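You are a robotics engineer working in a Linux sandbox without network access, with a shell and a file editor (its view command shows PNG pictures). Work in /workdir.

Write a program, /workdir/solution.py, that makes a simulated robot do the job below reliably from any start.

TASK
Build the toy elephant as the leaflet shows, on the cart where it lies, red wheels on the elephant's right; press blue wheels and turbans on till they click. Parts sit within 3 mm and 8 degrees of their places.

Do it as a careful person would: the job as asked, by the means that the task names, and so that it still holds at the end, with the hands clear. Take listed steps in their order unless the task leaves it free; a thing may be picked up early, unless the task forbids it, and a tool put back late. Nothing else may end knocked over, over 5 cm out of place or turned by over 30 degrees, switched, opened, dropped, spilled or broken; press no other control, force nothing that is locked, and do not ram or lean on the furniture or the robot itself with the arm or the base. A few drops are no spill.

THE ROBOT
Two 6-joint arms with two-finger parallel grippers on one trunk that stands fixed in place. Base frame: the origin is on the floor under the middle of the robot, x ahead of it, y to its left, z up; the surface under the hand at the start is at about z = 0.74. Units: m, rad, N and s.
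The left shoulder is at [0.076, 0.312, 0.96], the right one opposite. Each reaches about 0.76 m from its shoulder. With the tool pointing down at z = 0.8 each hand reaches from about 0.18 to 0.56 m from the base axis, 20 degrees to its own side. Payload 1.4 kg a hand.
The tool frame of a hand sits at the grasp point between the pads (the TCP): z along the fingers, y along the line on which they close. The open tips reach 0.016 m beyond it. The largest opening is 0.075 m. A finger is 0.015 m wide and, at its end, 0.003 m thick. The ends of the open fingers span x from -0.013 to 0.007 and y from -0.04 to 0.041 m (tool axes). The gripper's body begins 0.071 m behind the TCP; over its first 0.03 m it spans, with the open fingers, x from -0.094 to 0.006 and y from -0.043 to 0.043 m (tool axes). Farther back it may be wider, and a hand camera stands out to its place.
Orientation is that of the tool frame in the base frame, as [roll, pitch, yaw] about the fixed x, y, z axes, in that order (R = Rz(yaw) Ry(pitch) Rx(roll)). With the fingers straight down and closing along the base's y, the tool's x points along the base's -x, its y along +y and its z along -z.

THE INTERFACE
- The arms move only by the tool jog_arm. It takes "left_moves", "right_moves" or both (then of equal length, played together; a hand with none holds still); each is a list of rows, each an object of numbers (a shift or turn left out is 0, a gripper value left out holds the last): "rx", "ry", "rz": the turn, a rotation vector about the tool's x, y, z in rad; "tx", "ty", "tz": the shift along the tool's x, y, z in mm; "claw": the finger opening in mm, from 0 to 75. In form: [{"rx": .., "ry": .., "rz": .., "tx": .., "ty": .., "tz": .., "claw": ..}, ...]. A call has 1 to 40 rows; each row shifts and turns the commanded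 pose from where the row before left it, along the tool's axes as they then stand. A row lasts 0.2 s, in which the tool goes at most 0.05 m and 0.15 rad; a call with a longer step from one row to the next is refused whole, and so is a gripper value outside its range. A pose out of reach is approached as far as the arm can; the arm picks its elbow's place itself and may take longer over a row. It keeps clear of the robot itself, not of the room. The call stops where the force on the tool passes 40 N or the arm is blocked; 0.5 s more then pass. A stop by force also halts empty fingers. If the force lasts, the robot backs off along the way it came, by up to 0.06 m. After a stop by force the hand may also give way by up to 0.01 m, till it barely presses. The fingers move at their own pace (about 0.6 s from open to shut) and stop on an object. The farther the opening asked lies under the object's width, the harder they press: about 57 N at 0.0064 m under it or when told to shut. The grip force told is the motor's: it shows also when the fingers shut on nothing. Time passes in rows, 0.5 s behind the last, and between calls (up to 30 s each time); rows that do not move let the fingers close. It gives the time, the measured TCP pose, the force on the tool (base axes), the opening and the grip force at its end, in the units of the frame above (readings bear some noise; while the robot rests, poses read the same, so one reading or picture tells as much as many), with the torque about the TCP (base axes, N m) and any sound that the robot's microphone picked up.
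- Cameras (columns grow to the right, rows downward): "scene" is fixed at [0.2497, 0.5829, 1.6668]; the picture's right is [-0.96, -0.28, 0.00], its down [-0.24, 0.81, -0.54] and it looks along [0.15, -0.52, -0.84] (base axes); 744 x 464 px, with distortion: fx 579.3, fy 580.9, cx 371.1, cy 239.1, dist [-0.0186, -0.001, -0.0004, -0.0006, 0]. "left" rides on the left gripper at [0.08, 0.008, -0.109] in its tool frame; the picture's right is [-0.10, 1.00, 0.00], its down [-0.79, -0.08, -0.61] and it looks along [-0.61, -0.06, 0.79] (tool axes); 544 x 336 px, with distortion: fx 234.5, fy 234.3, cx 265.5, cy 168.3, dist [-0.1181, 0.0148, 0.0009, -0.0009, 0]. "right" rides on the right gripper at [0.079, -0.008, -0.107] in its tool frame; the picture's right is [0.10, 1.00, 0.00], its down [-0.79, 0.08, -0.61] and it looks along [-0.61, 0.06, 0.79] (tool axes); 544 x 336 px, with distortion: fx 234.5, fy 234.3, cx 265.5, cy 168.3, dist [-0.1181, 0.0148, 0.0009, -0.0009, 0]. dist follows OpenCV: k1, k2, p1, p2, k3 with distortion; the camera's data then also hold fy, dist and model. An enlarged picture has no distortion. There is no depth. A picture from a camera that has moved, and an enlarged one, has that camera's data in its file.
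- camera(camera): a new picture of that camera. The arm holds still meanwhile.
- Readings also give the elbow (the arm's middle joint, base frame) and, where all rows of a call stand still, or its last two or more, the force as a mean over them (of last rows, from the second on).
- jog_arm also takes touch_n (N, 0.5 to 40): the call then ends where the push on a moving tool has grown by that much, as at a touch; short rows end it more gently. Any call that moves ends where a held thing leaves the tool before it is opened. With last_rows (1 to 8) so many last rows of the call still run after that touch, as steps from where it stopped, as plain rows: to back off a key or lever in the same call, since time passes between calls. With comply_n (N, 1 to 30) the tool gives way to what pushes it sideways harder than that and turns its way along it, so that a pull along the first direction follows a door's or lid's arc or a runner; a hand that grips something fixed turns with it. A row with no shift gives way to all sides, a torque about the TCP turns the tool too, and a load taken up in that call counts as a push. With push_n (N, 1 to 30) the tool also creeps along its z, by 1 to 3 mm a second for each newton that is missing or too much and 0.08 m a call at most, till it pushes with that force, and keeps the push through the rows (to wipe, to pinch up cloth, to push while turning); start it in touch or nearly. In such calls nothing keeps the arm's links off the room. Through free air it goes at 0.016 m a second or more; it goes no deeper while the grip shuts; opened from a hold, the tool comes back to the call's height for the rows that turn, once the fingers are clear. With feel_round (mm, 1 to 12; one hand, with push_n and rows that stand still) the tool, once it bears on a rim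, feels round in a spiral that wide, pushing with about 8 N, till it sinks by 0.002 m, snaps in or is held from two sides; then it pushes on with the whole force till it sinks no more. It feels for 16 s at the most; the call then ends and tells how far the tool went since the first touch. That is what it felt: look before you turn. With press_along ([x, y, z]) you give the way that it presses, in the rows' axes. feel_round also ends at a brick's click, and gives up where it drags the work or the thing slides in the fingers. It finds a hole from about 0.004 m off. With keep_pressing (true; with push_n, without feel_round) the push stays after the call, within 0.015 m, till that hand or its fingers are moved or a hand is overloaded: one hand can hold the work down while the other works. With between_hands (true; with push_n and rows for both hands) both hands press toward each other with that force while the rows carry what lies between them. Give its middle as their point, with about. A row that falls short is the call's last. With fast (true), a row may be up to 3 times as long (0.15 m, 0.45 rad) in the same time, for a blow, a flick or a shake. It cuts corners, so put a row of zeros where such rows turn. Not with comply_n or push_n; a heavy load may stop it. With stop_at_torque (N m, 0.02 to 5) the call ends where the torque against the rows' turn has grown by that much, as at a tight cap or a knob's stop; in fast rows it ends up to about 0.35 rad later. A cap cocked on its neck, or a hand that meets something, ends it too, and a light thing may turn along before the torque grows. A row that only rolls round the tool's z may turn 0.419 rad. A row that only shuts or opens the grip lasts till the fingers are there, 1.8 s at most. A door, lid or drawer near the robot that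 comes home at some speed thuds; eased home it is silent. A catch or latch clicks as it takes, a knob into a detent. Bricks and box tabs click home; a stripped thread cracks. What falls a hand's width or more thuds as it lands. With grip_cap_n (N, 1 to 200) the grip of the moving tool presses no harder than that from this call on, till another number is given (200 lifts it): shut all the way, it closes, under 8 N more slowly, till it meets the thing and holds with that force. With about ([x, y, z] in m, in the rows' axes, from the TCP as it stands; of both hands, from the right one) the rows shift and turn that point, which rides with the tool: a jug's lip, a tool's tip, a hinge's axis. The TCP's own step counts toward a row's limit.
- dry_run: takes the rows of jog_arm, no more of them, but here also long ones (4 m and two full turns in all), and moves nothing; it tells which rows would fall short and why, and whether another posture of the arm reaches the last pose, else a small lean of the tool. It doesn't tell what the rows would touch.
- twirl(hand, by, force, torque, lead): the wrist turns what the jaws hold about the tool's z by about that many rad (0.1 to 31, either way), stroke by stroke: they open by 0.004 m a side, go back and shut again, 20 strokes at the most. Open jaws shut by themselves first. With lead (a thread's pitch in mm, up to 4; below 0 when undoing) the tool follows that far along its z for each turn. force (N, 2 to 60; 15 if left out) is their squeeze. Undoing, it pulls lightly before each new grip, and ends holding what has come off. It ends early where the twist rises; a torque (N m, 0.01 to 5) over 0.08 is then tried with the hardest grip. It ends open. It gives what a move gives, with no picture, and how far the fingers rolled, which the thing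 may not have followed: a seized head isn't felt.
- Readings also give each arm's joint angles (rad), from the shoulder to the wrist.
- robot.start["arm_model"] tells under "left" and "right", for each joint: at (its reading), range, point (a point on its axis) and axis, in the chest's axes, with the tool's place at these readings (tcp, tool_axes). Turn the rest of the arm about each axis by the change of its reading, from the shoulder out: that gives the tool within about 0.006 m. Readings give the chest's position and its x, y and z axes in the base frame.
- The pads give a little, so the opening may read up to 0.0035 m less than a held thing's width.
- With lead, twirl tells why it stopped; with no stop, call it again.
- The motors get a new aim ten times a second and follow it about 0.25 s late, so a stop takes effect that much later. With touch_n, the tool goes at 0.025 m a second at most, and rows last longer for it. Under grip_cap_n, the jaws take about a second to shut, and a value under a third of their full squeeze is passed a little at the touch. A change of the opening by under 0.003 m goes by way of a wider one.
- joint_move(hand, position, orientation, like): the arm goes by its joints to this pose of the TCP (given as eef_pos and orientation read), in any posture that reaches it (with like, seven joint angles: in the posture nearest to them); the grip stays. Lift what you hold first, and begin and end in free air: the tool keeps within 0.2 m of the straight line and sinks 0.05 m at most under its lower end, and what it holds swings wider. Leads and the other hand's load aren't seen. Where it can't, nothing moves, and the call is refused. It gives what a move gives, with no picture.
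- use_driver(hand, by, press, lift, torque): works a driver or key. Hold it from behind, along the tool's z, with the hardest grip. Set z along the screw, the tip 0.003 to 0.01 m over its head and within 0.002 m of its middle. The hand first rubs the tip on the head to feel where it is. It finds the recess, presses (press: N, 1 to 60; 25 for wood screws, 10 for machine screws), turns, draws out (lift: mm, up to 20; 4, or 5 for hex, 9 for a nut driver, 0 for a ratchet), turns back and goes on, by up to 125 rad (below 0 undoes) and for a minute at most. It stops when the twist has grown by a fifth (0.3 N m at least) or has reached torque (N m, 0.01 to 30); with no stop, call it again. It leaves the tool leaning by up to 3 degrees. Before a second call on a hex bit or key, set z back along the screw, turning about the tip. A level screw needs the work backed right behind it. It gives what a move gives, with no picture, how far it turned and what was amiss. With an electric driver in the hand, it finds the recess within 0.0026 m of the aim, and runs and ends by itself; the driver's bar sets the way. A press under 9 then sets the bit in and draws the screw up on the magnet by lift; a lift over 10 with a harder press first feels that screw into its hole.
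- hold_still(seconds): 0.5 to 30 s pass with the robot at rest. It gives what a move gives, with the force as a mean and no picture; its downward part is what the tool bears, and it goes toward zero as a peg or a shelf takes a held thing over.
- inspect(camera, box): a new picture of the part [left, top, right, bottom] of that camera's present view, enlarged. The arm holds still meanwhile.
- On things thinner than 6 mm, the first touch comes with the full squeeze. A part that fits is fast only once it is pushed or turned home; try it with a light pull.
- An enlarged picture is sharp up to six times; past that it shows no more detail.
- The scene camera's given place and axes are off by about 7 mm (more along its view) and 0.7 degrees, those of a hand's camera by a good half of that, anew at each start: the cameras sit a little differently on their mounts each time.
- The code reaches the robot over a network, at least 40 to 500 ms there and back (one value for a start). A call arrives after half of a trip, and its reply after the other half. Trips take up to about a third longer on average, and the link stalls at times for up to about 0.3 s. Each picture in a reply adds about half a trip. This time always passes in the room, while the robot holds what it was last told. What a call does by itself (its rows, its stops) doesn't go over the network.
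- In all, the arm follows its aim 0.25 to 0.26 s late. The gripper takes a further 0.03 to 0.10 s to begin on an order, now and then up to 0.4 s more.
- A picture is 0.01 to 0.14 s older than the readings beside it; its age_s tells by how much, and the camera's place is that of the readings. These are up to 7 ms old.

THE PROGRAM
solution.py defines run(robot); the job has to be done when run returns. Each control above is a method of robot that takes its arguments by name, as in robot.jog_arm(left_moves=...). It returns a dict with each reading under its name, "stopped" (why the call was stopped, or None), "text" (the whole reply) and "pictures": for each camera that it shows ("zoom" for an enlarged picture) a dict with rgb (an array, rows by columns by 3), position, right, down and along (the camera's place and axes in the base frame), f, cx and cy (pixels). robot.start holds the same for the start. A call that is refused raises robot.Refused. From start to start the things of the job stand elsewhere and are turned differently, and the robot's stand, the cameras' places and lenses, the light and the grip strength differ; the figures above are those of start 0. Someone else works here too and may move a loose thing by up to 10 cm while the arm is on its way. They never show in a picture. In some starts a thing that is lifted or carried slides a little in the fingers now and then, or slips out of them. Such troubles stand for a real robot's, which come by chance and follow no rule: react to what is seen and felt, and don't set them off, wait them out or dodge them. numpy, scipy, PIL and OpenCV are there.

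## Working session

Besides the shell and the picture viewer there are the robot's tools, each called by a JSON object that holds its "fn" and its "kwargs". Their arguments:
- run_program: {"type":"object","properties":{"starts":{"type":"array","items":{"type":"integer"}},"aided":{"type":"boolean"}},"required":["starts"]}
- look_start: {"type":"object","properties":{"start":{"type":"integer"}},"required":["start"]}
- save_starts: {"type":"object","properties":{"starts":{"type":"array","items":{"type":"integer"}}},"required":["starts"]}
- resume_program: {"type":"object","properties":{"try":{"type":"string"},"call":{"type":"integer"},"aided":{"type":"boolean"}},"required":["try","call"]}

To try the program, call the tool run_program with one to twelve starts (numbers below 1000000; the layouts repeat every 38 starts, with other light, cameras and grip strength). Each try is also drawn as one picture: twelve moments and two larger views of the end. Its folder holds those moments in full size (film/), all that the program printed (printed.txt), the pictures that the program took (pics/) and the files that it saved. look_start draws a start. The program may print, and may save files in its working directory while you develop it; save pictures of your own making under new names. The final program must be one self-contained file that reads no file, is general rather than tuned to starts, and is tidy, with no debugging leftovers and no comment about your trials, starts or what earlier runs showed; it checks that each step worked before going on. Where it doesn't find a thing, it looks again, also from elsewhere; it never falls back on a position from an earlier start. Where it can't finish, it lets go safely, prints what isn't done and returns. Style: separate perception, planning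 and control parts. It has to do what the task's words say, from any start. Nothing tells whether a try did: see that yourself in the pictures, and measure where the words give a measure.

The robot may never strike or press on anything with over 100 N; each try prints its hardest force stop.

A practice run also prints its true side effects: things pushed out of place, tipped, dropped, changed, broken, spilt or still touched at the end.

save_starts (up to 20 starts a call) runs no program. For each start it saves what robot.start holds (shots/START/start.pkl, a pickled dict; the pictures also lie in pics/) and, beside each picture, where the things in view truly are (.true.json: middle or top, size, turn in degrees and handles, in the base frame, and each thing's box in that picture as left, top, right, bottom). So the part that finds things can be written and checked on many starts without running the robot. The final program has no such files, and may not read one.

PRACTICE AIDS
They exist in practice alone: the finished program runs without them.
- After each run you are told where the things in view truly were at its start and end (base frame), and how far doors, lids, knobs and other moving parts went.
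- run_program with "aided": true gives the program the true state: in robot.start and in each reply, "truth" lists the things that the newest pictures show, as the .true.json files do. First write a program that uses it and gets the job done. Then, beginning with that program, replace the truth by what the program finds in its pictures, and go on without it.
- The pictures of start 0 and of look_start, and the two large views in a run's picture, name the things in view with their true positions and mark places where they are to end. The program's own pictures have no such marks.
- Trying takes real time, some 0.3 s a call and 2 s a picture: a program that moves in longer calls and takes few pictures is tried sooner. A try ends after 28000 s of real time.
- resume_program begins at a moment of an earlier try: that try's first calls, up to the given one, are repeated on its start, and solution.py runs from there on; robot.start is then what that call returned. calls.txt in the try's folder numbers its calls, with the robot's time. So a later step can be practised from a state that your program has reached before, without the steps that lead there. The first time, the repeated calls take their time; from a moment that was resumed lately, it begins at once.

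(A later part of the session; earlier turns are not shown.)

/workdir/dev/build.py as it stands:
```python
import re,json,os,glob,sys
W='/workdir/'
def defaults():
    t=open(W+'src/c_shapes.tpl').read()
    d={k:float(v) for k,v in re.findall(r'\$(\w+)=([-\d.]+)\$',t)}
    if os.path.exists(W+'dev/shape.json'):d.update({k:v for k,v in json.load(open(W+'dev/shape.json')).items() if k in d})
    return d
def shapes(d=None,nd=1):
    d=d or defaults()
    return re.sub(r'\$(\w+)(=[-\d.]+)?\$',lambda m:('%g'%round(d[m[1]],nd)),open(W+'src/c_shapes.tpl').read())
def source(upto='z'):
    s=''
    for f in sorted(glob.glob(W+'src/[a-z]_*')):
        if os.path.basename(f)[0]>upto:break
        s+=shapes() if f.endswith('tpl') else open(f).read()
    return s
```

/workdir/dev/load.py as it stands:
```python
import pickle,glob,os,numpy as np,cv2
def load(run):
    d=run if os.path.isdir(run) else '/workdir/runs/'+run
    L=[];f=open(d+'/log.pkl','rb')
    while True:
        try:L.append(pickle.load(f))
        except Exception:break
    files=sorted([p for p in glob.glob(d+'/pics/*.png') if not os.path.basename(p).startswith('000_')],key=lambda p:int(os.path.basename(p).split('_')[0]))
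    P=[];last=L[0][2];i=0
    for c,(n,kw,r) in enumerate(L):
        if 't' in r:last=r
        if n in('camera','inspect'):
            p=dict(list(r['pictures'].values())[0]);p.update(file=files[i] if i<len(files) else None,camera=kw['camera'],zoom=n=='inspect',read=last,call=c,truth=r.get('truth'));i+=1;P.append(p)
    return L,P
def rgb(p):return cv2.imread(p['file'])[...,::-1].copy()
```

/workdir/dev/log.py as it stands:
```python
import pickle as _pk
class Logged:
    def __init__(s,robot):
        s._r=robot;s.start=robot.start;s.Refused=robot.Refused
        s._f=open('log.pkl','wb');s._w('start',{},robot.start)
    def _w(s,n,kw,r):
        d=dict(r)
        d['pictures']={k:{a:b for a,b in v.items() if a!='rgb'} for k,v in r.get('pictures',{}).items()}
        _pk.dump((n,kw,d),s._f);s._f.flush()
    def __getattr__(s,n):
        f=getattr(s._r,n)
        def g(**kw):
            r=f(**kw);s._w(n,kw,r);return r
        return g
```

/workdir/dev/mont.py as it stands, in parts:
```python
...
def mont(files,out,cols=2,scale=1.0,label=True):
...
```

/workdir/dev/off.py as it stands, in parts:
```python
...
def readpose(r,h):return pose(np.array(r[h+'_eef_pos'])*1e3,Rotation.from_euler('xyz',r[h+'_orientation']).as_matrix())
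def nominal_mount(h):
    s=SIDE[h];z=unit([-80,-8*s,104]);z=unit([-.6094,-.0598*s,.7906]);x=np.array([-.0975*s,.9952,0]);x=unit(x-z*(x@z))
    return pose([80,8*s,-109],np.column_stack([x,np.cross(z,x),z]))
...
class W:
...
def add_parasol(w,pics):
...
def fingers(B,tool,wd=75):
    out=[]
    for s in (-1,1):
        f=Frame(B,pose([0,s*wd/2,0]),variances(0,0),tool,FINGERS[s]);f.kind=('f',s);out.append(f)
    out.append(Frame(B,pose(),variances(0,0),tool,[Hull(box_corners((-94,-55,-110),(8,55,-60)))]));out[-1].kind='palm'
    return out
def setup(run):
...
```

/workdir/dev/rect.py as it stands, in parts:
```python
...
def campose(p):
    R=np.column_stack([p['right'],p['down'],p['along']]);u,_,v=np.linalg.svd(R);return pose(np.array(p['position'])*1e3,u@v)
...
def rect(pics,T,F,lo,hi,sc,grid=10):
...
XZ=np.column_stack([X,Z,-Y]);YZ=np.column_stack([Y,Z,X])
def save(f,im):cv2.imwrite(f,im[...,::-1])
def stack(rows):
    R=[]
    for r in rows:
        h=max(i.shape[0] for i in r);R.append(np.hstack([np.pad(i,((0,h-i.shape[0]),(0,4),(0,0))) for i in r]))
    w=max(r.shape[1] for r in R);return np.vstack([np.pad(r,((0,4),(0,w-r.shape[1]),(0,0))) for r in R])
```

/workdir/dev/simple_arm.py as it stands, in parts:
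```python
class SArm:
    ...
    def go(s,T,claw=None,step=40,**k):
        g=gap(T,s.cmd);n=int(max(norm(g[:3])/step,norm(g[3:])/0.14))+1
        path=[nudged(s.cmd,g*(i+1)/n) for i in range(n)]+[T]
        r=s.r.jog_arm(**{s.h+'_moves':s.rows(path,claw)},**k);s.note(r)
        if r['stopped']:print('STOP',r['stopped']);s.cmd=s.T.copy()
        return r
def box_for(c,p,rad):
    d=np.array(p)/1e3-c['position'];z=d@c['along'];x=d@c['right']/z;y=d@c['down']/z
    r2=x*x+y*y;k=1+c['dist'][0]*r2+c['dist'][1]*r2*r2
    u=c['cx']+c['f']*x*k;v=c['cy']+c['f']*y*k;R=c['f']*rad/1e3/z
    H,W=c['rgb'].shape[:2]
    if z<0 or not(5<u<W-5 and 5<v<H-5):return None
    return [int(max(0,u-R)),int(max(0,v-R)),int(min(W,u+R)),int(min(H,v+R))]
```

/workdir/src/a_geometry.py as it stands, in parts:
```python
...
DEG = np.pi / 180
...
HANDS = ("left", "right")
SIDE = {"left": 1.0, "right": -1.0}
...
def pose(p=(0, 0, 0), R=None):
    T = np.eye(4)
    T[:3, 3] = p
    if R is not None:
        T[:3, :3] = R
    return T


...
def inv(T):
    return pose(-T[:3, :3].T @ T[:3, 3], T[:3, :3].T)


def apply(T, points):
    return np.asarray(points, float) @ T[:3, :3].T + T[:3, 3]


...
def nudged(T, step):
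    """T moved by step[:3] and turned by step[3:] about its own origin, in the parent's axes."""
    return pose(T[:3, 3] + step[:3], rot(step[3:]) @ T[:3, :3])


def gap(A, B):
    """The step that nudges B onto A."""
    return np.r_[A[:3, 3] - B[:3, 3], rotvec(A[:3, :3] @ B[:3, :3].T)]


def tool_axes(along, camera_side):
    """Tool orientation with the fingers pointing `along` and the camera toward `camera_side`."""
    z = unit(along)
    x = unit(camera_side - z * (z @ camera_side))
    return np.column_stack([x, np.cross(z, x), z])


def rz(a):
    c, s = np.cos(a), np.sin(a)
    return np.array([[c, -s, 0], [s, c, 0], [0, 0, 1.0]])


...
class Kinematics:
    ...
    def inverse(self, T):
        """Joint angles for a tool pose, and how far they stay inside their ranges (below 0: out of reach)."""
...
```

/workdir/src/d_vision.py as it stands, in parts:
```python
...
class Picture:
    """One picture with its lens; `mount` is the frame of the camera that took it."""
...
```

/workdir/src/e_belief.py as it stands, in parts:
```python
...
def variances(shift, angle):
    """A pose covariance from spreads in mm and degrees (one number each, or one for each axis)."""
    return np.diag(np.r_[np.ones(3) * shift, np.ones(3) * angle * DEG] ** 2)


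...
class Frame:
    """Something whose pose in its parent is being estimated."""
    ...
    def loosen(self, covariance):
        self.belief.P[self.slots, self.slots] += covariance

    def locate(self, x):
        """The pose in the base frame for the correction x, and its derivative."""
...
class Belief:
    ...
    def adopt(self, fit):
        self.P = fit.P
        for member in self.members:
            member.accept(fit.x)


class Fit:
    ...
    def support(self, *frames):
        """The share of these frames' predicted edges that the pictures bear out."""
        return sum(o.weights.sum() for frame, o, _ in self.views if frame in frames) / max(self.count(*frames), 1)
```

```bash
cd /workdir
cat src/a_geometry.py dev/log.py dev/simple_arm.py > solution.py; cat >> solution.py <<'E'
def run(robot):
    robot=Logged(robot)
    A={h:SArm(robot,h) for h in HANDS}
    tr=robot.start['truth']
    e=[t for t in tr if t['name']=='elephant ears'][0]['centre']
    C=np.array([e[0]*1e3-100,e[1]*1e3+187,780])
    rng=np.random.default_rng(int(abs(robot.start['left_eef_pos'][0])*1e4))
    park={h:pose([230,480*SIDE[h],1000],tool_axes(-Z,-X)) for h in HANDS}
    for h in HANDS: A[h].go(park[h])
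    A['left'].go(pose([120,520,1000],tool_axes(-Z,-Y)))
    A['right'].go(pose([120,-520,1000],tool_axes(-Z,Y)))
    c=robot.camera(camera='scene')['pictures']['scene']
    for p,rad in [(C,130),(C+80*X,55),(C-80*X,55),(C,55)]+[(np.array(t['centre'])*1e3,max(55,max(t['size'])*600)) for t in tr]:
        b=box_for(c,p,rad)
        if b:robot.inspect(camera='scene',box=b)
    G=np.array([[5,40,16],[5,-40,16],[-94,60,-60],[-94,-60,-60],[95,0,-95],[-80,0,-200]])
    for h in HANDS:
        a=A[h];a.go(park[h])
        things=[(np.array(t['centre'])*1e3,max(t['size'])*560) for t in tr if (t['centre'][1]*1e3-C[1]-30)*SIDE[h]>0 and t['name'].split()[-1] not in('spire','cart','jar','tier') and t['centre'][0]<.62]
        things+=[(C+90*X,45),(C-90*X,45),(C,50)]
        for p,rad in things:
            n=0
            for k in range(600):
                el=rng.uniform(20,45 if n<2 else 75)*DEG;az=rng.uniform(-np.pi,np.pi);v=np.array([np.cos(el)*np.cos(az),np.cos(el)*np.sin(az),-np.sin(el)])
                eye=p-v*rng.uniform(170,290);w=el-rng.uniform(.15,.3)+37.5*DEG
                z=np.array([np.cos(w)*np.cos(az),np.cos(w)*np.sin(az),-np.sin(w)]);R=tool_axes(z,-np.array([np.cos(az),np.sin(az),0]))
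                T=pose(eye-R@[80,0,-109],R);g=gap(T,a.cmd);P=[nudged(a.cmd,g*t) for t in np.linspace(.1,1,10)]
                if min(a.k.inverse(x)[1] for x in P)<0.08:continue
                Q=np.vstack([apply(x,G) for x in P])
                if Q[:,2].min()<(865 if h=='left' else 840) or Q[:,0].max()>C[0]+225 or (h=='right' and (Q[Q[:,2]<865,1]>C[1]+40).any()) or Q[:,0].min()<190:continue
                a.go(T);n+=1
                w=robot.camera(camera=h)['pictures'][h];b=box_for(w,p,rad+10)
                if b:robot.inspect(camera=h,box=b)
                if n==(4 if h=='left' else 3):break
        p=np.array([C[0]-30,C[1]+SIDE[h]*60,900])
        a.go(pose(a.cmd[:3,3]*[1,1,0]+[0,0,930],a.cmd[:3,:3]))
        for yaw,w in [(0,75),(-.8,40),(-1.57,0),(0,0),(.8,40),(1.3,75)]:
            a.go(pose(p,rz(yaw*SIDE[h])@tool_axes(-Z,-X)),claw=w);a.go(a.cmd,claw=w)
            robot.camera(camera=h);robot.inspect(camera=h,box=[170,100,360,230])
            b=box_for(c,apply(a.cmd,[-10,0,-70]),100)
            if b:robot.inspect(camera='scene',box=b)
        a.go(park[h])
E
```

```text
(no output)
```

{"fn": "run_program", "kwargs": {"starts": [3,13,15,19], "aided": true}}

```text
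start 3: the program ran to its end; ended at 109 s after 91 calls; force stops 0; side effects: none; picture: runs/007_start3/film.png
truly, at the start (base frame, m): red wheel with axle middle [0.318, 0.28, 0.768], turned -69.0 degrees; red wheel with axle middle [0.398, 0.28, 0.768], turned -69.0 degrees; wooden elephant middle [0.579, 0.307, 0.791], turned 36.0 degrees; elephant ears middle [0.533, -0.107, 0.77], turned -90.0 degrees; red saddle middle [0.321, 0.153, 0.76], turned 172.0 degrees; yellow seat middle [0.238, 0.128, 0.751], turned -126.0 degrees; toy parasol middle [0.263, -0.341, 0.776], turned 24.0 degrees; blue rider middle [0.339, -0.239, 0.764], turned -98.0 degrees; green guard middle [0.598, -0.015, 0.762], turned -172.0 degrees; blue rider middle [0.261, -0.059, 0.764], turned 69.0 degrees; green guard middle [0.446, -0.234, 0.762], turned 52.0 degrees; blue wheel middle [0.318, -0.07, 0.768], turned 180.0 degrees; blue wheel middle [0.398, -0.07, 0.768], turned 180.0 degrees; orange turban middle [0.275, -0.206, 0.748], turned 147.0 degrees; orange turban middle [0.471, -0.282, 0.748], turned -34.0 degrees; pine toy cart middle [0.433, 0.08, 0.776], turned 180.0 degrees
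truly, at the end (base frame, m): red wheel with axle middle [0.318, 0.28, 0.768], turned -69.0 degrees; red wheel with axle middle [0.398, 0.28, 0.768], turned -69.0 degrees; wooden elephant middle [0.579, 0.307, 0.791], turned 36.0 degrees; elephant ears middle [0.533, -0.107, 0.77], turned -90.0 degrees; red saddle middle [0.321, 0.153, 0.76], turned 172.0 degrees; yellow seat middle [0.238, 0.128, 0.751], turned -126.0 degrees; toy parasol middle [0.263, -0.341, 0.776], turned 24.0 degrees; blue rider middle [0.339, -0.239, 0.764], turned -98.0 degrees; green guard middle [0.598, -0.015, 0.762], turned -172.0 degrees; blue rider middle [0.261, -0.059, 0.764], turned 69.0 degrees; green guard middle [0.446, -0.234, 0.762], turned 52.0 degrees; blue wheel middle [0.318, -0.07, 0.768], turned 180.0 degrees; blue wheel middle [0.398, -0.07, 0.768], turned 180.0 degrees; orange turban middle [0.275, -0.206, 0.748], turned 147.0 degrees; orange turban middle [0.471, -0.282, 0.748], turned -34.0 degrees; gilt spire middle [0.273, -0.48, 0.76], turned -90.0 degrees

start 13: the program ran to its end; ended at 97 s after 91 calls; force stops 0; side effects: none; picture: runs/007_start13/film.png
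truly, at the start (base frame, m): red wheel with axle middle [0.368, 0.28, 0.768], turned -69.0 degrees; red wheel with axle middle [0.448, 0.28, 0.768], turned -69.0 degrees; wooden elephant middle [0.573, 0.242, 0.791], turned -57.0 degrees; elephant ears middle [0.583, -0.107, 0.77], turned -90.0 degrees; red saddle middle [0.616, 0.419, 0.76], turned -18.0 degrees; yellow seat middle [0.348, 0.412, 0.751], turned -129.0 degrees; toy parasol middle [0.431, -0.116, 0.776], turned 101.0 degrees; blue rider middle [0.28, -0.165, 0.764], turned -29.0 degrees; green guard middle [0.285, -0.01, 0.762], turned 47.0 degrees; blue rider middle [0.388, -0.215, 0.764], turned -20.0 degrees; green guard middle [0.513, -0.171, 0.762], turned -176.0 degrees; blue wheel middle [0.368, -0.07, 0.768], turned 180.0 degrees; blue wheel middle [0.448, -0.07, 0.768], turned 180.0 degrees; orange turban middle [0.593, -0.252, 0.748], turned 117.0 degrees; orange turban middle [0.271, -0.086, 0.748], turned 33.0 degrees; gilt spire middle [0.323, -0.48, 0.76], turned -90.0 degrees
truly, at the end (base frame, m): red wheel with axle middle [0.368, 0.28, 0.768], turned -69.0 degrees; red wheel with axle middle [0.448, 0.28, 0.768], turned -69.0 degrees; wooden elephant middle [0.573, 0.242, 0.791], turned -57.0 degrees; elephant ears middle [0.583, -0.107, 0.77], turned -90.0 degrees; red saddle middle [0.616, 0.419, 0.76], turned -18.0 degrees; yellow seat middle [0.348, 0.412, 0.751], turned -129.0 degrees; toy parasol middle [0.431, -0.116, 0.776], turned 101.0 degrees; blue rider middle [0.28, -0.165, 0.764], turned -29.0 degrees; green guard middle [0.285, -0.01, 0.762], turned 47.0 degrees; blue rider middle [0.388, -0.215, 0.764], turned -20.0 degrees; blue wheel middle [0.368, -0.07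, 0.768], turned 180.0 degrees; blue wheel middle [0.448, -0.07, 0.768], turned 180.0 degrees; orange turban middle [0.271, -0.086, 0.748], turned 33.0 degrees; jar middle [0.413, 0.555, 0.756], turned -90.0 degrees; gilt spire middle [0.323, -0.48, 0.76], turned -90.0 degrees; green altar block middle [0.333, -0.62, 0.753], turned -86.0 degrees

start 15: the program ran to its end; ended at 93 s after 90 calls; force stops 0; side effects: none; picture: runs/007_start15/film.png
truly, at the start (base frame, m): red wheel with axle middle [0.318, 0.38, 0.768], turned -69.0 degrees; red wheel with axle middle [0.398, 0.38, 0.768], turned -69.0 degrees; wooden elephant middle [0.552, 0.377, 0.791], turned -107.0 degrees; elephant ears middle [0.533, -0.007, 0.77], turned -90.0 degrees; red saddle middle [0.566, 0.525, 0.76], turned -19.0 degrees; yellow seat middle [0.244, 0.445, 0.751], turned 80.0 degrees; toy parasol middle [0.266, -0.117, 0.776], turned 37.0 degrees; blue rider middle [0.631, -0.095, 0.764], turned -106.0 degrees; green guard middle [0.474, 0.04, 0.762], turned 63.0 degrees; blue rider middle [0.344, 0.114, 0.764], turned 138.0 degrees; green guard middle [0.388, -0.119, 0.762], turned -44.0 degrees; blue wheel middle [0.318, 0.03, 0.768], turned 180.0 degrees; blue wheel middle [0.398, 0.03, 0.768], turned 180.0 degrees; orange turban middle [0.456, -0.022, 0.748], turned -16.0 degrees; orange turban middle [0.366, -0.068, 0.748], turned -14.0 degrees; gilt spire middle [0.273, -0.38, 0.76], turned -90.0 degrees
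truly, at the end (base frame, m): red wheel with axle middle [0.318, 0.38, 0.768], turned -69.0 degrees; red wheel with axle middle [0.398, 0.38, 0.768], turned -69.0 degrees; wooden elephant middle [0.552, 0.377, 0.791], turned -107.0 degrees; elephant ears middle [0.533, -0.007, 0.77], turned -90.0 degrees; red saddle middle [0.566, 0.525, 0.76], turned -19.0 degrees; yellow seat middle [0.244, 0.445, 0.751], turned 80.0 degrees; toy parasol middle [0.266, -0.117, 0.776], turned 37.0 degrees; blue rider middle [0.631, -0.095, 0.764], turned -106.0 degrees; green guard middle [0.474, 0.04, 0.762], turned 63.0 degrees; blue rider middle [0.344, 0.114, 0.764], turned 138.0 degrees; green guard middle [0.388, -0.119, 0.762], turned -44.0 degrees; blue wheel middle [0.318, 0.03, 0.768], turned 180.0 degrees; blue wheel middle [0.398, 0.03, 0.768], turned 180.0 degrees; orange turban middle [0.456, -0.022, 0.748], turned -16.0 degrees; orange turban middle [0.366, -0.068, 0.748], turned -14.0 degrees; green altar block middle [0.283, -0.52, 0.753], turned -86.0 degrees

start 19: the program ran to its end; ended at 83 s after 91 calls; force stops 0; side effects: none; picture: runs/007_start19/film.png
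truly, at the start (base frame, m): red wheel with axle middle [0.318, 0.28, 0.768], turned -69.0 degrees; red wheel with axle middle [0.398, 0.28, 0.768], turned -69.0 degrees; wooden elephant middle [0.578, 0.238, 0.791], turned -73.0 degrees; elephant ears middle [0.533, -0.107, 0.77], turned -90.0 degrees; red saddle middle [0.232, 0.337, 0.76], turned 75.0 degrees; yellow seat middle [0.496, 0.214, 0.751], turned 71.0 degrees; toy parasol middle [0.511, -0.286, 0.776], turned 42.0 degrees; blue rider middle [0.25, -0.201, 0.764], turned 161.0 degrees; green guard middle [0.65, -0.203, 0.762], turned 43.0 degrees; blue rider middle [0.57, -0.096, 0.764], turned -47.0 degrees; green guard middle [0.38, -0.178, 0.762], turned -49.0 degrees; blue wheel middle [0.318, -0.07, 0.768], turned 180.0 degrees; blue wheel middle [0.398, -0.07, 0.768], turned 180.0 degrees; orange turban middle [0.254, -0.266, 0.748], turned 12.0 degrees; orange turban middle [0.366, 0.015, 0.748], turned -93.0 degrees; pine toy cart middle [0.433, 0.08, 0.776], turned 180.0 degrees
truly, at the end (base frame, m): red wheel with axle middle [0.318, 0.28, 0.768], turned -69.0 degrees; red wheel with axle middle [0.398, 0.28, 0.768], turned -69.0 degrees; wooden elephant middle [0.578, 0.238, 0.791], turned -73.0 degrees; elephant ears middle [0.533, -0.107, 0.77], turned -90.0 degrees; red saddle middle [0.232, 0.337, 0.76], turned 75.0 degrees; yellow seat middle [0.496, 0.214, 0.751], turned 71.0 degrees; toy parasol middle [0.511, -0.286, 0.776], turned 42.0 degrees; blue rider middle [0.25, -0.201, 0.764], turned 161.0 degrees; green guard middle [0.65, -0.203, 0.762], turned 43.0 degrees; blue rider middle [0.57, -0.096, 0.764], turned -47.0 degrees; green guard middle [0.38, -0.178, 0.762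], turned -49.0 degrees; blue wheel middle [0.318, -0.07, 0.768], turned 180.0 degrees; blue wheel middle [0.398, -0.07, 0.768], turned 180.0 degrees; orange turban middle [0.254, -0.266, 0.748], turned 12.0 degrees; orange turban middle [0.366, 0.015, 0.748], turned -93.0 degrees; gilt spire middle [0.273, -0.48, 0.76], turned -90.0 degrees
```

```bash
cd /workdir; sed -i 's/Q\[:,0\].min()<190/Q[:,0].min()<120/; s/a=A\[h\];a.go(park\[h\])/a=A[h];a.go(park[h]);a.go(shifted(park[h],[100,-200*SIDE[h],-50]))/' solution.py
cat > dev/fake.py <<'E'
import sys,pickle;sys.path[:0]=['/workdir','/workdir/dev']
from load import *
import solution as S
for run in ['007_start3','007_start15']:
    L,P=load(run)
    class R:
        start=L[0][2];Refused=Exception;n=0
        def __getattr__(s,n):
            def f(**k):
                R.n+=1;d=dict(R.start);d['pictures']={c:dict(v,rgb=np.zeros((336,544,3))) for c,v in d['pictures'].items()};return d
            return f
    os.chdir('/tmp');S.run(R());print(R.n)
E
python3 dev/fake.py; python3 - <<'E'
import sys;sys.path.insert(0,'dev')
from load import *;from mont import mont
L,P=load('007_start13');S=[p for p in P if p['camera']=='scene'][-12:]
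mont([rgb(S[i])[:,130:620] for i in [0,1,2,3,4,5]],'tmp/a.png',3,1)
E
```

```text
291
280
```

View /workdir/tmp/a.png

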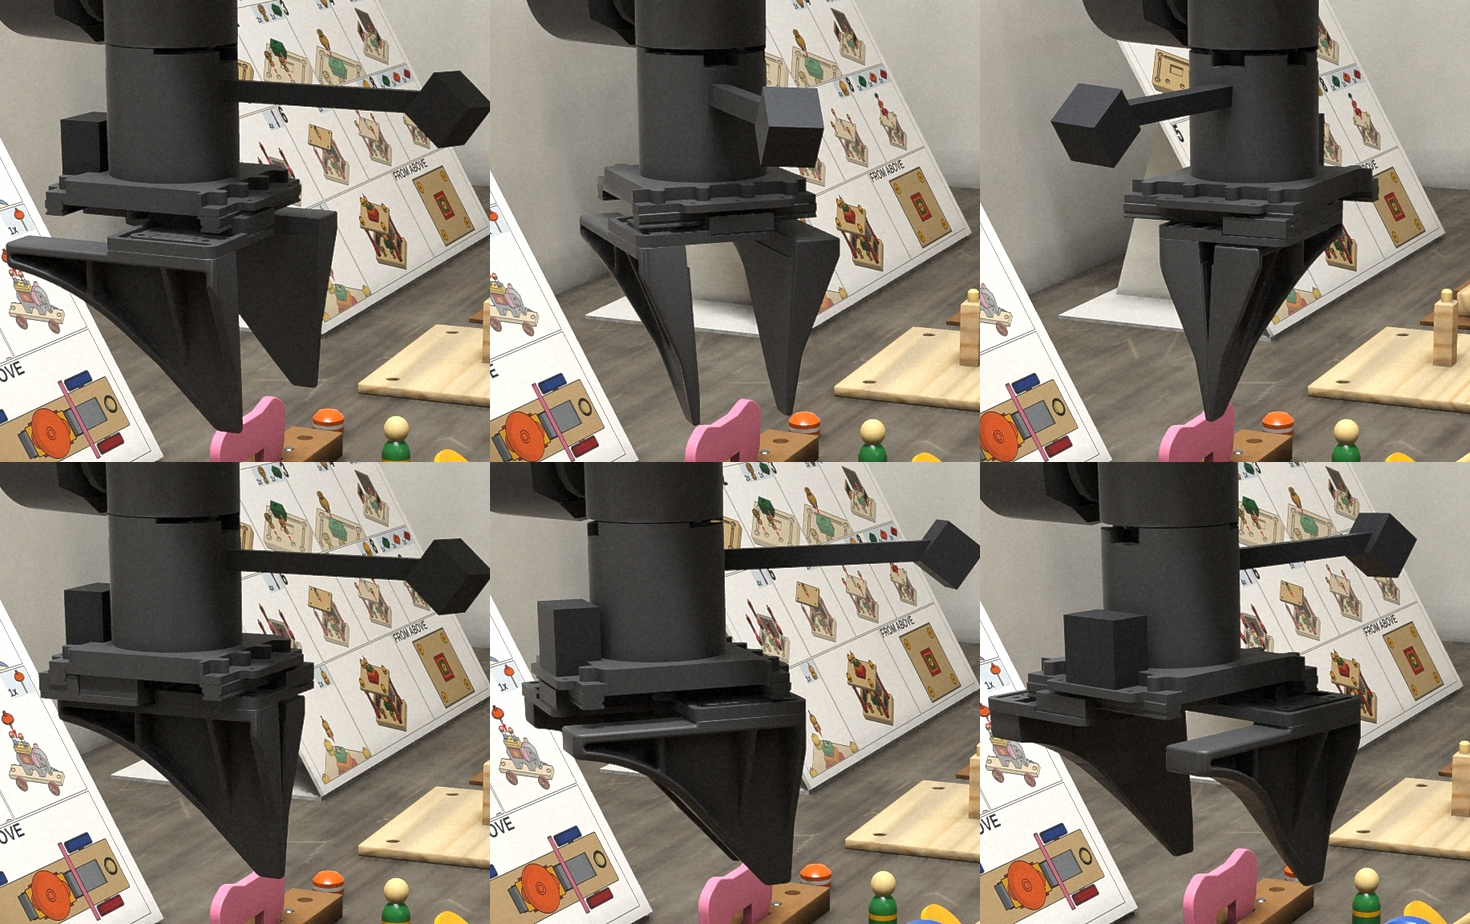

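{"fn": "run_program", "kwargs": {"starts": [11,15,19], "aided": true}}

```text
start 11: the program ran to its end; ended at 226 s after 276 calls; force stops 0; side effects: none; picture: runs/008_start11/film.png
truly, at the start (base frame, m): red wheel with axle middle [0.318, 0.28, 0.768], turned -69.0 degrees; red wheel with axle middle [0.398, 0.28, 0.768], turned -69.0 degrees; wooden elephant middle [0.587, 0.361, 0.791], turned 167.0 degrees; elephant ears middle [0.533, -0.107, 0.77], turned -90.0 degrees; red saddle middle [0.465, 0.348, 0.76], turned -86.0 degrees; yellow seat middle [0.264, 0.167, 0.751], turned -87.0 degrees; toy parasol middle [0.344, -0.184, 0.776], turned 180.0 degrees; blue rider middle [0.369, 0.006, 0.764], turned 0.0 degrees; green guard middle [0.392, -0.277, 0.762], turned -56.0 degrees; blue rider middle [0.624, -0.14, 0.764], turned -155.0 degrees; green guard middle [0.486, -0.007, 0.762], turned 6.0 degrees; blue wheel middle [0.318, -0.07, 0.768], turned 180.0 degrees; blue wheel middle [0.398, -0.07, 0.768], turned 180.0 degrees; orange turban middle [0.656, -0.237, 0.748], turned -49.0 degrees; orange turban middle [0.237, -0.2, 0.748], turned -177.0 degrees; gilt spire middle [0.273, -0.48, 0.76], turned -90.0 degrees
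truly, at the end (base frame, m): red wheel with axle middle [0.318, 0.28, 0.768], turned -69.0 degrees; red wheel with axle middle [0.398, 0.28, 0.768], turned -69.0 degrees; wooden elephant middle [0.587, 0.361, 0.791], turned 167.0 degrees; elephant ears middle [0.533, -0.107, 0.77], turned -90.0 degrees; red saddle middle [0.465, 0.348, 0.76], turned -86.0 degrees; yellow seat middle [0.264, 0.167, 0.751], turned -87.0 degrees; toy parasol middle [0.344, -0.184, 0.776], turned 180.0 degrees; blue rider middle [0.369, 0.006, 0.764], turned 0.0 degrees; green guard middle [0.392, -0.277, 0.762], turned -56.0 degrees; blue rider middle [0.624, -0.14, 0.764], turned -155.0 degrees; green guard middle [0.486, -0.007, 0.762], turned 6.0 degrees; blue wheel middle [0.318, -0.07, 0.768], turned 180.0 degrees; blue wheel middle [0.398, -0.07, 0.768], turned 180.0 degrees; orange turban middle [0.656, -0.237, 0.748], turned -49.0 degrees; orange turban middle [0.237, -0.2, 0.748], turned -177.0 degrees; gilt spire middle [0.273, -0.48, 0.76], turned -90.0 degrees

start 15: the program ran to its end; ended at 294 s after 284 calls; force stops 0; side effects: none; picture: runs/008_start15/film.png
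truly, at the start (base frame, m): red wheel with axle middle [0.318, 0.38, 0.768], turned -69.0 degrees; red wheel with axle middle [0.398, 0.38, 0.768], turned -69.0 degrees; wooden elephant middle [0.552, 0.377, 0.791], turned -107.0 degrees; elephant ears middle [0.533, -0.007, 0.77], turned -90.0 degrees; red saddle middle [0.566, 0.525, 0.76], turned -19.0 degrees; yellow seat middle [0.244, 0.445, 0.751], turned 80.0 degrees; toy parasol middle [0.266, -0.117, 0.776], turned 37.0 degrees; blue rider middle [0.631, -0.095, 0.764], turned -106.0 degrees; green guard middle [0.474, 0.04, 0.762], turned 63.0 degrees; blue rider middle [0.344, 0.114, 0.764], turned 138.0 degrees; green guard middle [0.388, -0.119, 0.762], turned -44.0 degrees; blue wheel middle [0.318, 0.03, 0.768], turned 180.0 degrees; blue wheel middle [0.398, 0.03, 0.768], turned 180.0 degrees; orange turban middle [0.456, -0.022, 0.748], turned -16.0 degrees; orange turban middle [0.366, -0.068, 0.748], turned -14.0 degrees; gilt spire middle [0.273, -0.38, 0.76], turned -90.0 degrees
truly, at the end (base frame, m): red wheel with axle middle [0.318, 0.38, 0.768], turned -69.0 degrees; red wheel with axle middle [0.398, 0.38, 0.768], turned -69.0 degrees; wooden elephant middle [0.552, 0.377, 0.791], turned -107.0 degrees; elephant ears middle [0.533, -0.007, 0.77], turned -90.0 degrees; red saddle middle [0.566, 0.525, 0.76], turned -19.0 degrees; yellow seat middle [0.244, 0.445, 0.751], turned 80.0 degrees; toy parasol middle [0.266, -0.117, 0.776], turned 37.0 degrees; blue rider middle [0.631, -0.095, 0.764], turned -106.0 degrees; green guard middle [0.474, 0.04, 0.762], turned 63.0 degrees; blue rider middle [0.344, 0.114, 0.764], turned 138.0 degrees; blue wheel middle [0.318, 0.03, 0.768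], turned 180.0 degrees; blue wheel middle [0.398, 0.03, 0.768], turned 180.0 degrees; orange turban middle [0.456, -0.022, 0.748], turned -16.0 degrees; pine toy cart middle [0.433, 0.18, 0.776], turned 180.0 degrees; jar middle [0.363, 0.655, 0.756], turned -90.0 degrees; toy elephant cart leaflet middle [0.759, 0.189, 0.873], turned -89.0 degrees

start 19: the program ran to its end; ended at 263 s after 279 calls; force stops 0; side effects: none; picture: runs/008_start19/film.png
truly, at the start (base frame, m): red wheel with axle middle [0.318, 0.28, 0.768], turned -69.0 degrees; red wheel with axle middle [0.398, 0.28, 0.768], turned -69.0 degrees; wooden elephant middle [0.578, 0.238, 0.791], turned -73.0 degrees; elephant ears middle [0.533, -0.107, 0.77], turned -90.0 degrees; red saddle middle [0.232, 0.337, 0.76], turned 75.0 degrees; yellow seat middle [0.496, 0.214, 0.751], turned 71.0 degrees; toy parasol middle [0.511, -0.286, 0.776], turned 42.0 degrees; blue rider middle [0.25, -0.201, 0.764], turned 161.0 degrees; green guard middle [0.65, -0.203, 0.762], turned 43.0 degrees; blue rider middle [0.57, -0.096, 0.764], turned -47.0 degrees; green guard middle [0.38, -0.178, 0.762], turned -49.0 degrees; blue wheel middle [0.318, -0.07, 0.768], turned 180.0 degrees; blue wheel middle [0.398, -0.07, 0.768], turned 180.0 degrees; orange turban middle [0.254, -0.266, 0.748], turned 12.0 degrees; orange turban middle [0.366, 0.015, 0.748], turned -93.0 degrees; pine toy cart middle [0.433, 0.08, 0.776], turned 180.0 degrees
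truly, at the end (base frame, m): red wheel with axle middle [0.318, 0.28, 0.768], turned -69.0 degrees; red wheel with axle middle [0.398, 0.28, 0.768], turned -69.0 degrees; wooden elephant middle [0.578, 0.238, 0.791], turned -73.0 degrees; elephant ears middle [0.533, -0.107, 0.77], turned -90.0 degrees; red saddle middle [0.232, 0.337, 0.76], turned 75.0 degrees; yellow seat middle [0.496, 0.214, 0.751], turned 71.0 degrees; toy parasol middle [0.511, -0.286, 0.776], turned 42.0 degrees; blue rider middle [0.25, -0.201, 0.764], turned 161.0 degrees; green guard middle [0.65, -0.203, 0.762], turned 43.0 degrees; blue rider middle [0.57, -0.096, 0.764], turned -47.0 degrees; green guard middle [0.38, -0.178, 0.762], turned -49.0 degrees; blue wheel middle [0.318, -0.07, 0.768], turned 180.0 degrees; blue wheel middle [0.398, -0.07, 0.768], turned 180.0 degrees; orange turban middle [0.254, -0.266, 0.748], turned 12.0 degrees; orange turban middle [0.366, 0.015, 0.748], turned -93.0 degrees; gilt spire middle [0.273, -0.48, 0.76], turned -90.0 degrees
```

```bash
cd /workdir/dev; cat > ba0.py <<'E'
from off import *
for run in sys.argv[1:]:
    L,P=load(run);w=W(L[0][2]['truth']);B=w.B
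    S=[p for p in P if p['camera']=='scene'];late=[]
    if not run.startswith('006'):
        first=min(p['call'] for p in P if p['camera']!='scene');late=[p for p in S if p['call']>first];S=[p for p in S if p['call']<first]
    cam=Frame(B,campose(S[0]),variances(6,.6));pics=[Picture(dict(p,rgb=rgb(p)),cam) for p in S]
    B.adopt(B.fit(pics[:1],w.all,w.all,[w.all]));add_parasol(w,pics);cam.loosen(variances(1,.1));B.adopt(B.fit(pics[1:],w.all,w.all))
    st=[dict(h='scene',T=cam.pose,pics=S[1:],late=late)]
    tool=Frame(B,pose(),variances(0,0));cam=Frame(B,pose(),variances(0,0),tool);fg=fingers(B,tool);sup=[]
    for i,p in enumerate(P):
        h=p['camera']
        if h=='scene' or p['zoom']:continue
        ps=[q for q in P if q['camera']==h and q['read'] is p['read']];ps.sort(key=lambda q:q['zoom'])
        T=readpose(p['read'],h);tool.put(T,variances(7,2.5));cam.put(nominal_mount(h),variances(0,0),tool)
        for s,f in zip((-1,1),fg):f.T=pose([0,s*p['read'][h+'_gripper_width']*500,0])
        f=B.fit([Picture(dict(p,rgb=rgb(p)),cam)],w.all+fg,w.all,[w.all]);sup.append(f.support(*w.all))
        if sup[-1]>.42:st.append(dict(h=h,T=cam.locate(f.x)[0],pics=ps,read=p['read']))
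    print(run,len(st),np.sort(sup)[:8])
    pickle.dump(dict(C=w.C,parts=[(f.kind,f.pose) for f in w.all],st=st,truth=L[0][2]['truth']),open(f'../tmp/ba_{run}.pkl','wb'))
E
python3 ba0.py 006_start0 006_start2 008_start11 008_start15 & python3 ba0.py 006_start6 006_start12 008_start19 007_start13 007_start3; wait
cat > t5.py <<'E'
from off import *
D=pickle.load(open('../tmp/ba_007_start13.pkl','rb'));sc=D['st'][0];out=[]
for k,ax,off,lo,hi in [(3,XZ,(0,3,0),(-110,-25),(110,130)),(2,YZ,(4,0,0),(-55,-25),(55,130))]:
    p=sc['late'][k];s=[s for s in D['st'][1:] if s['read']['t']==p['read']['t']][0]
    T=s['T']@inv(nominal_mount(s['h']))
    out.append(rect([p],sc['T'],T@pose(off,np.diag([1,1,-1])@ax),lo,hi,5))
    print(p['read']['left_gripper_width'])
save('../tmp/a.png',stack([out]))
print([s['read'][s['h']+'_gripper_width'] for s in D['st'][1:]])
L,P=load('008_start15');print([t for p in P for t in p['truth'] if 'leaflet' in t['name']][:1]);print({(t['name'],tuple(np.round(np.array(t['centre'])*1e3-[433,180,740]).tolist()),tuple(t['size'])) for p in P for t in p['truth'] if t['name'].split()[-1] not in SHAPES})
E
python3 t5.py
```

```text
006_start6 81 [0.47 0.55 0.57 0.57 0.59 0.59 0.6  0.6 ]
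006_start12 81 [0.53 0.53 0.54 0.54 0.55 0.56 0.56 0.57]
008_start19 75 [0.53 0.55 0.55 0.56 0.56 0.57 0.57 0.57]
007_start13 13 [0.52 0.54 0.6  0.61 0.62 0.62 0.63 0.63]
007_start3 13 [0.61 0.62 0.64 0.66 0.68 0.68 0.7  0.7 ]
006_start0 81 [0.53 0.55 0.56 0.57 0.57 0.58 0.58 0.58]
006_start2 81 [0.53 0.53 0.54 0.54 0.55 0.55 0.55 0.55]
008_start11 73 [0.4  0.43 0.44 0.48 0.49 0.51 0.52 0.54]
008_start15 77 [0.5  0.55 0.55 0.56 0.57 0.57 0.57 0.58]
0.0
0.0
[0.075, 0.04, 0.0, 0.0, 0.04, 0.075, 0.075, 0.04, 0.0, 0.0, 0.04, 0.075]
[]
{('pine shrine roof', (55.0, -515.0, 32.0), (0.18, 0.15, 0.064)), ('jar', (-70.0, 475.0, 16.0), (0.041, 0.041, 0.033)), ('red roof tier', (-85.0, -435.0, 8.0), (0.058, 0.058, 0.016)), ('bell', (30.0, 475.0, 17.0), (0.04, 0.04, 0.034)), ('green altar block', (-150.0, -700.0, 13.0), (0.05, 0.034, 0.026))}
```

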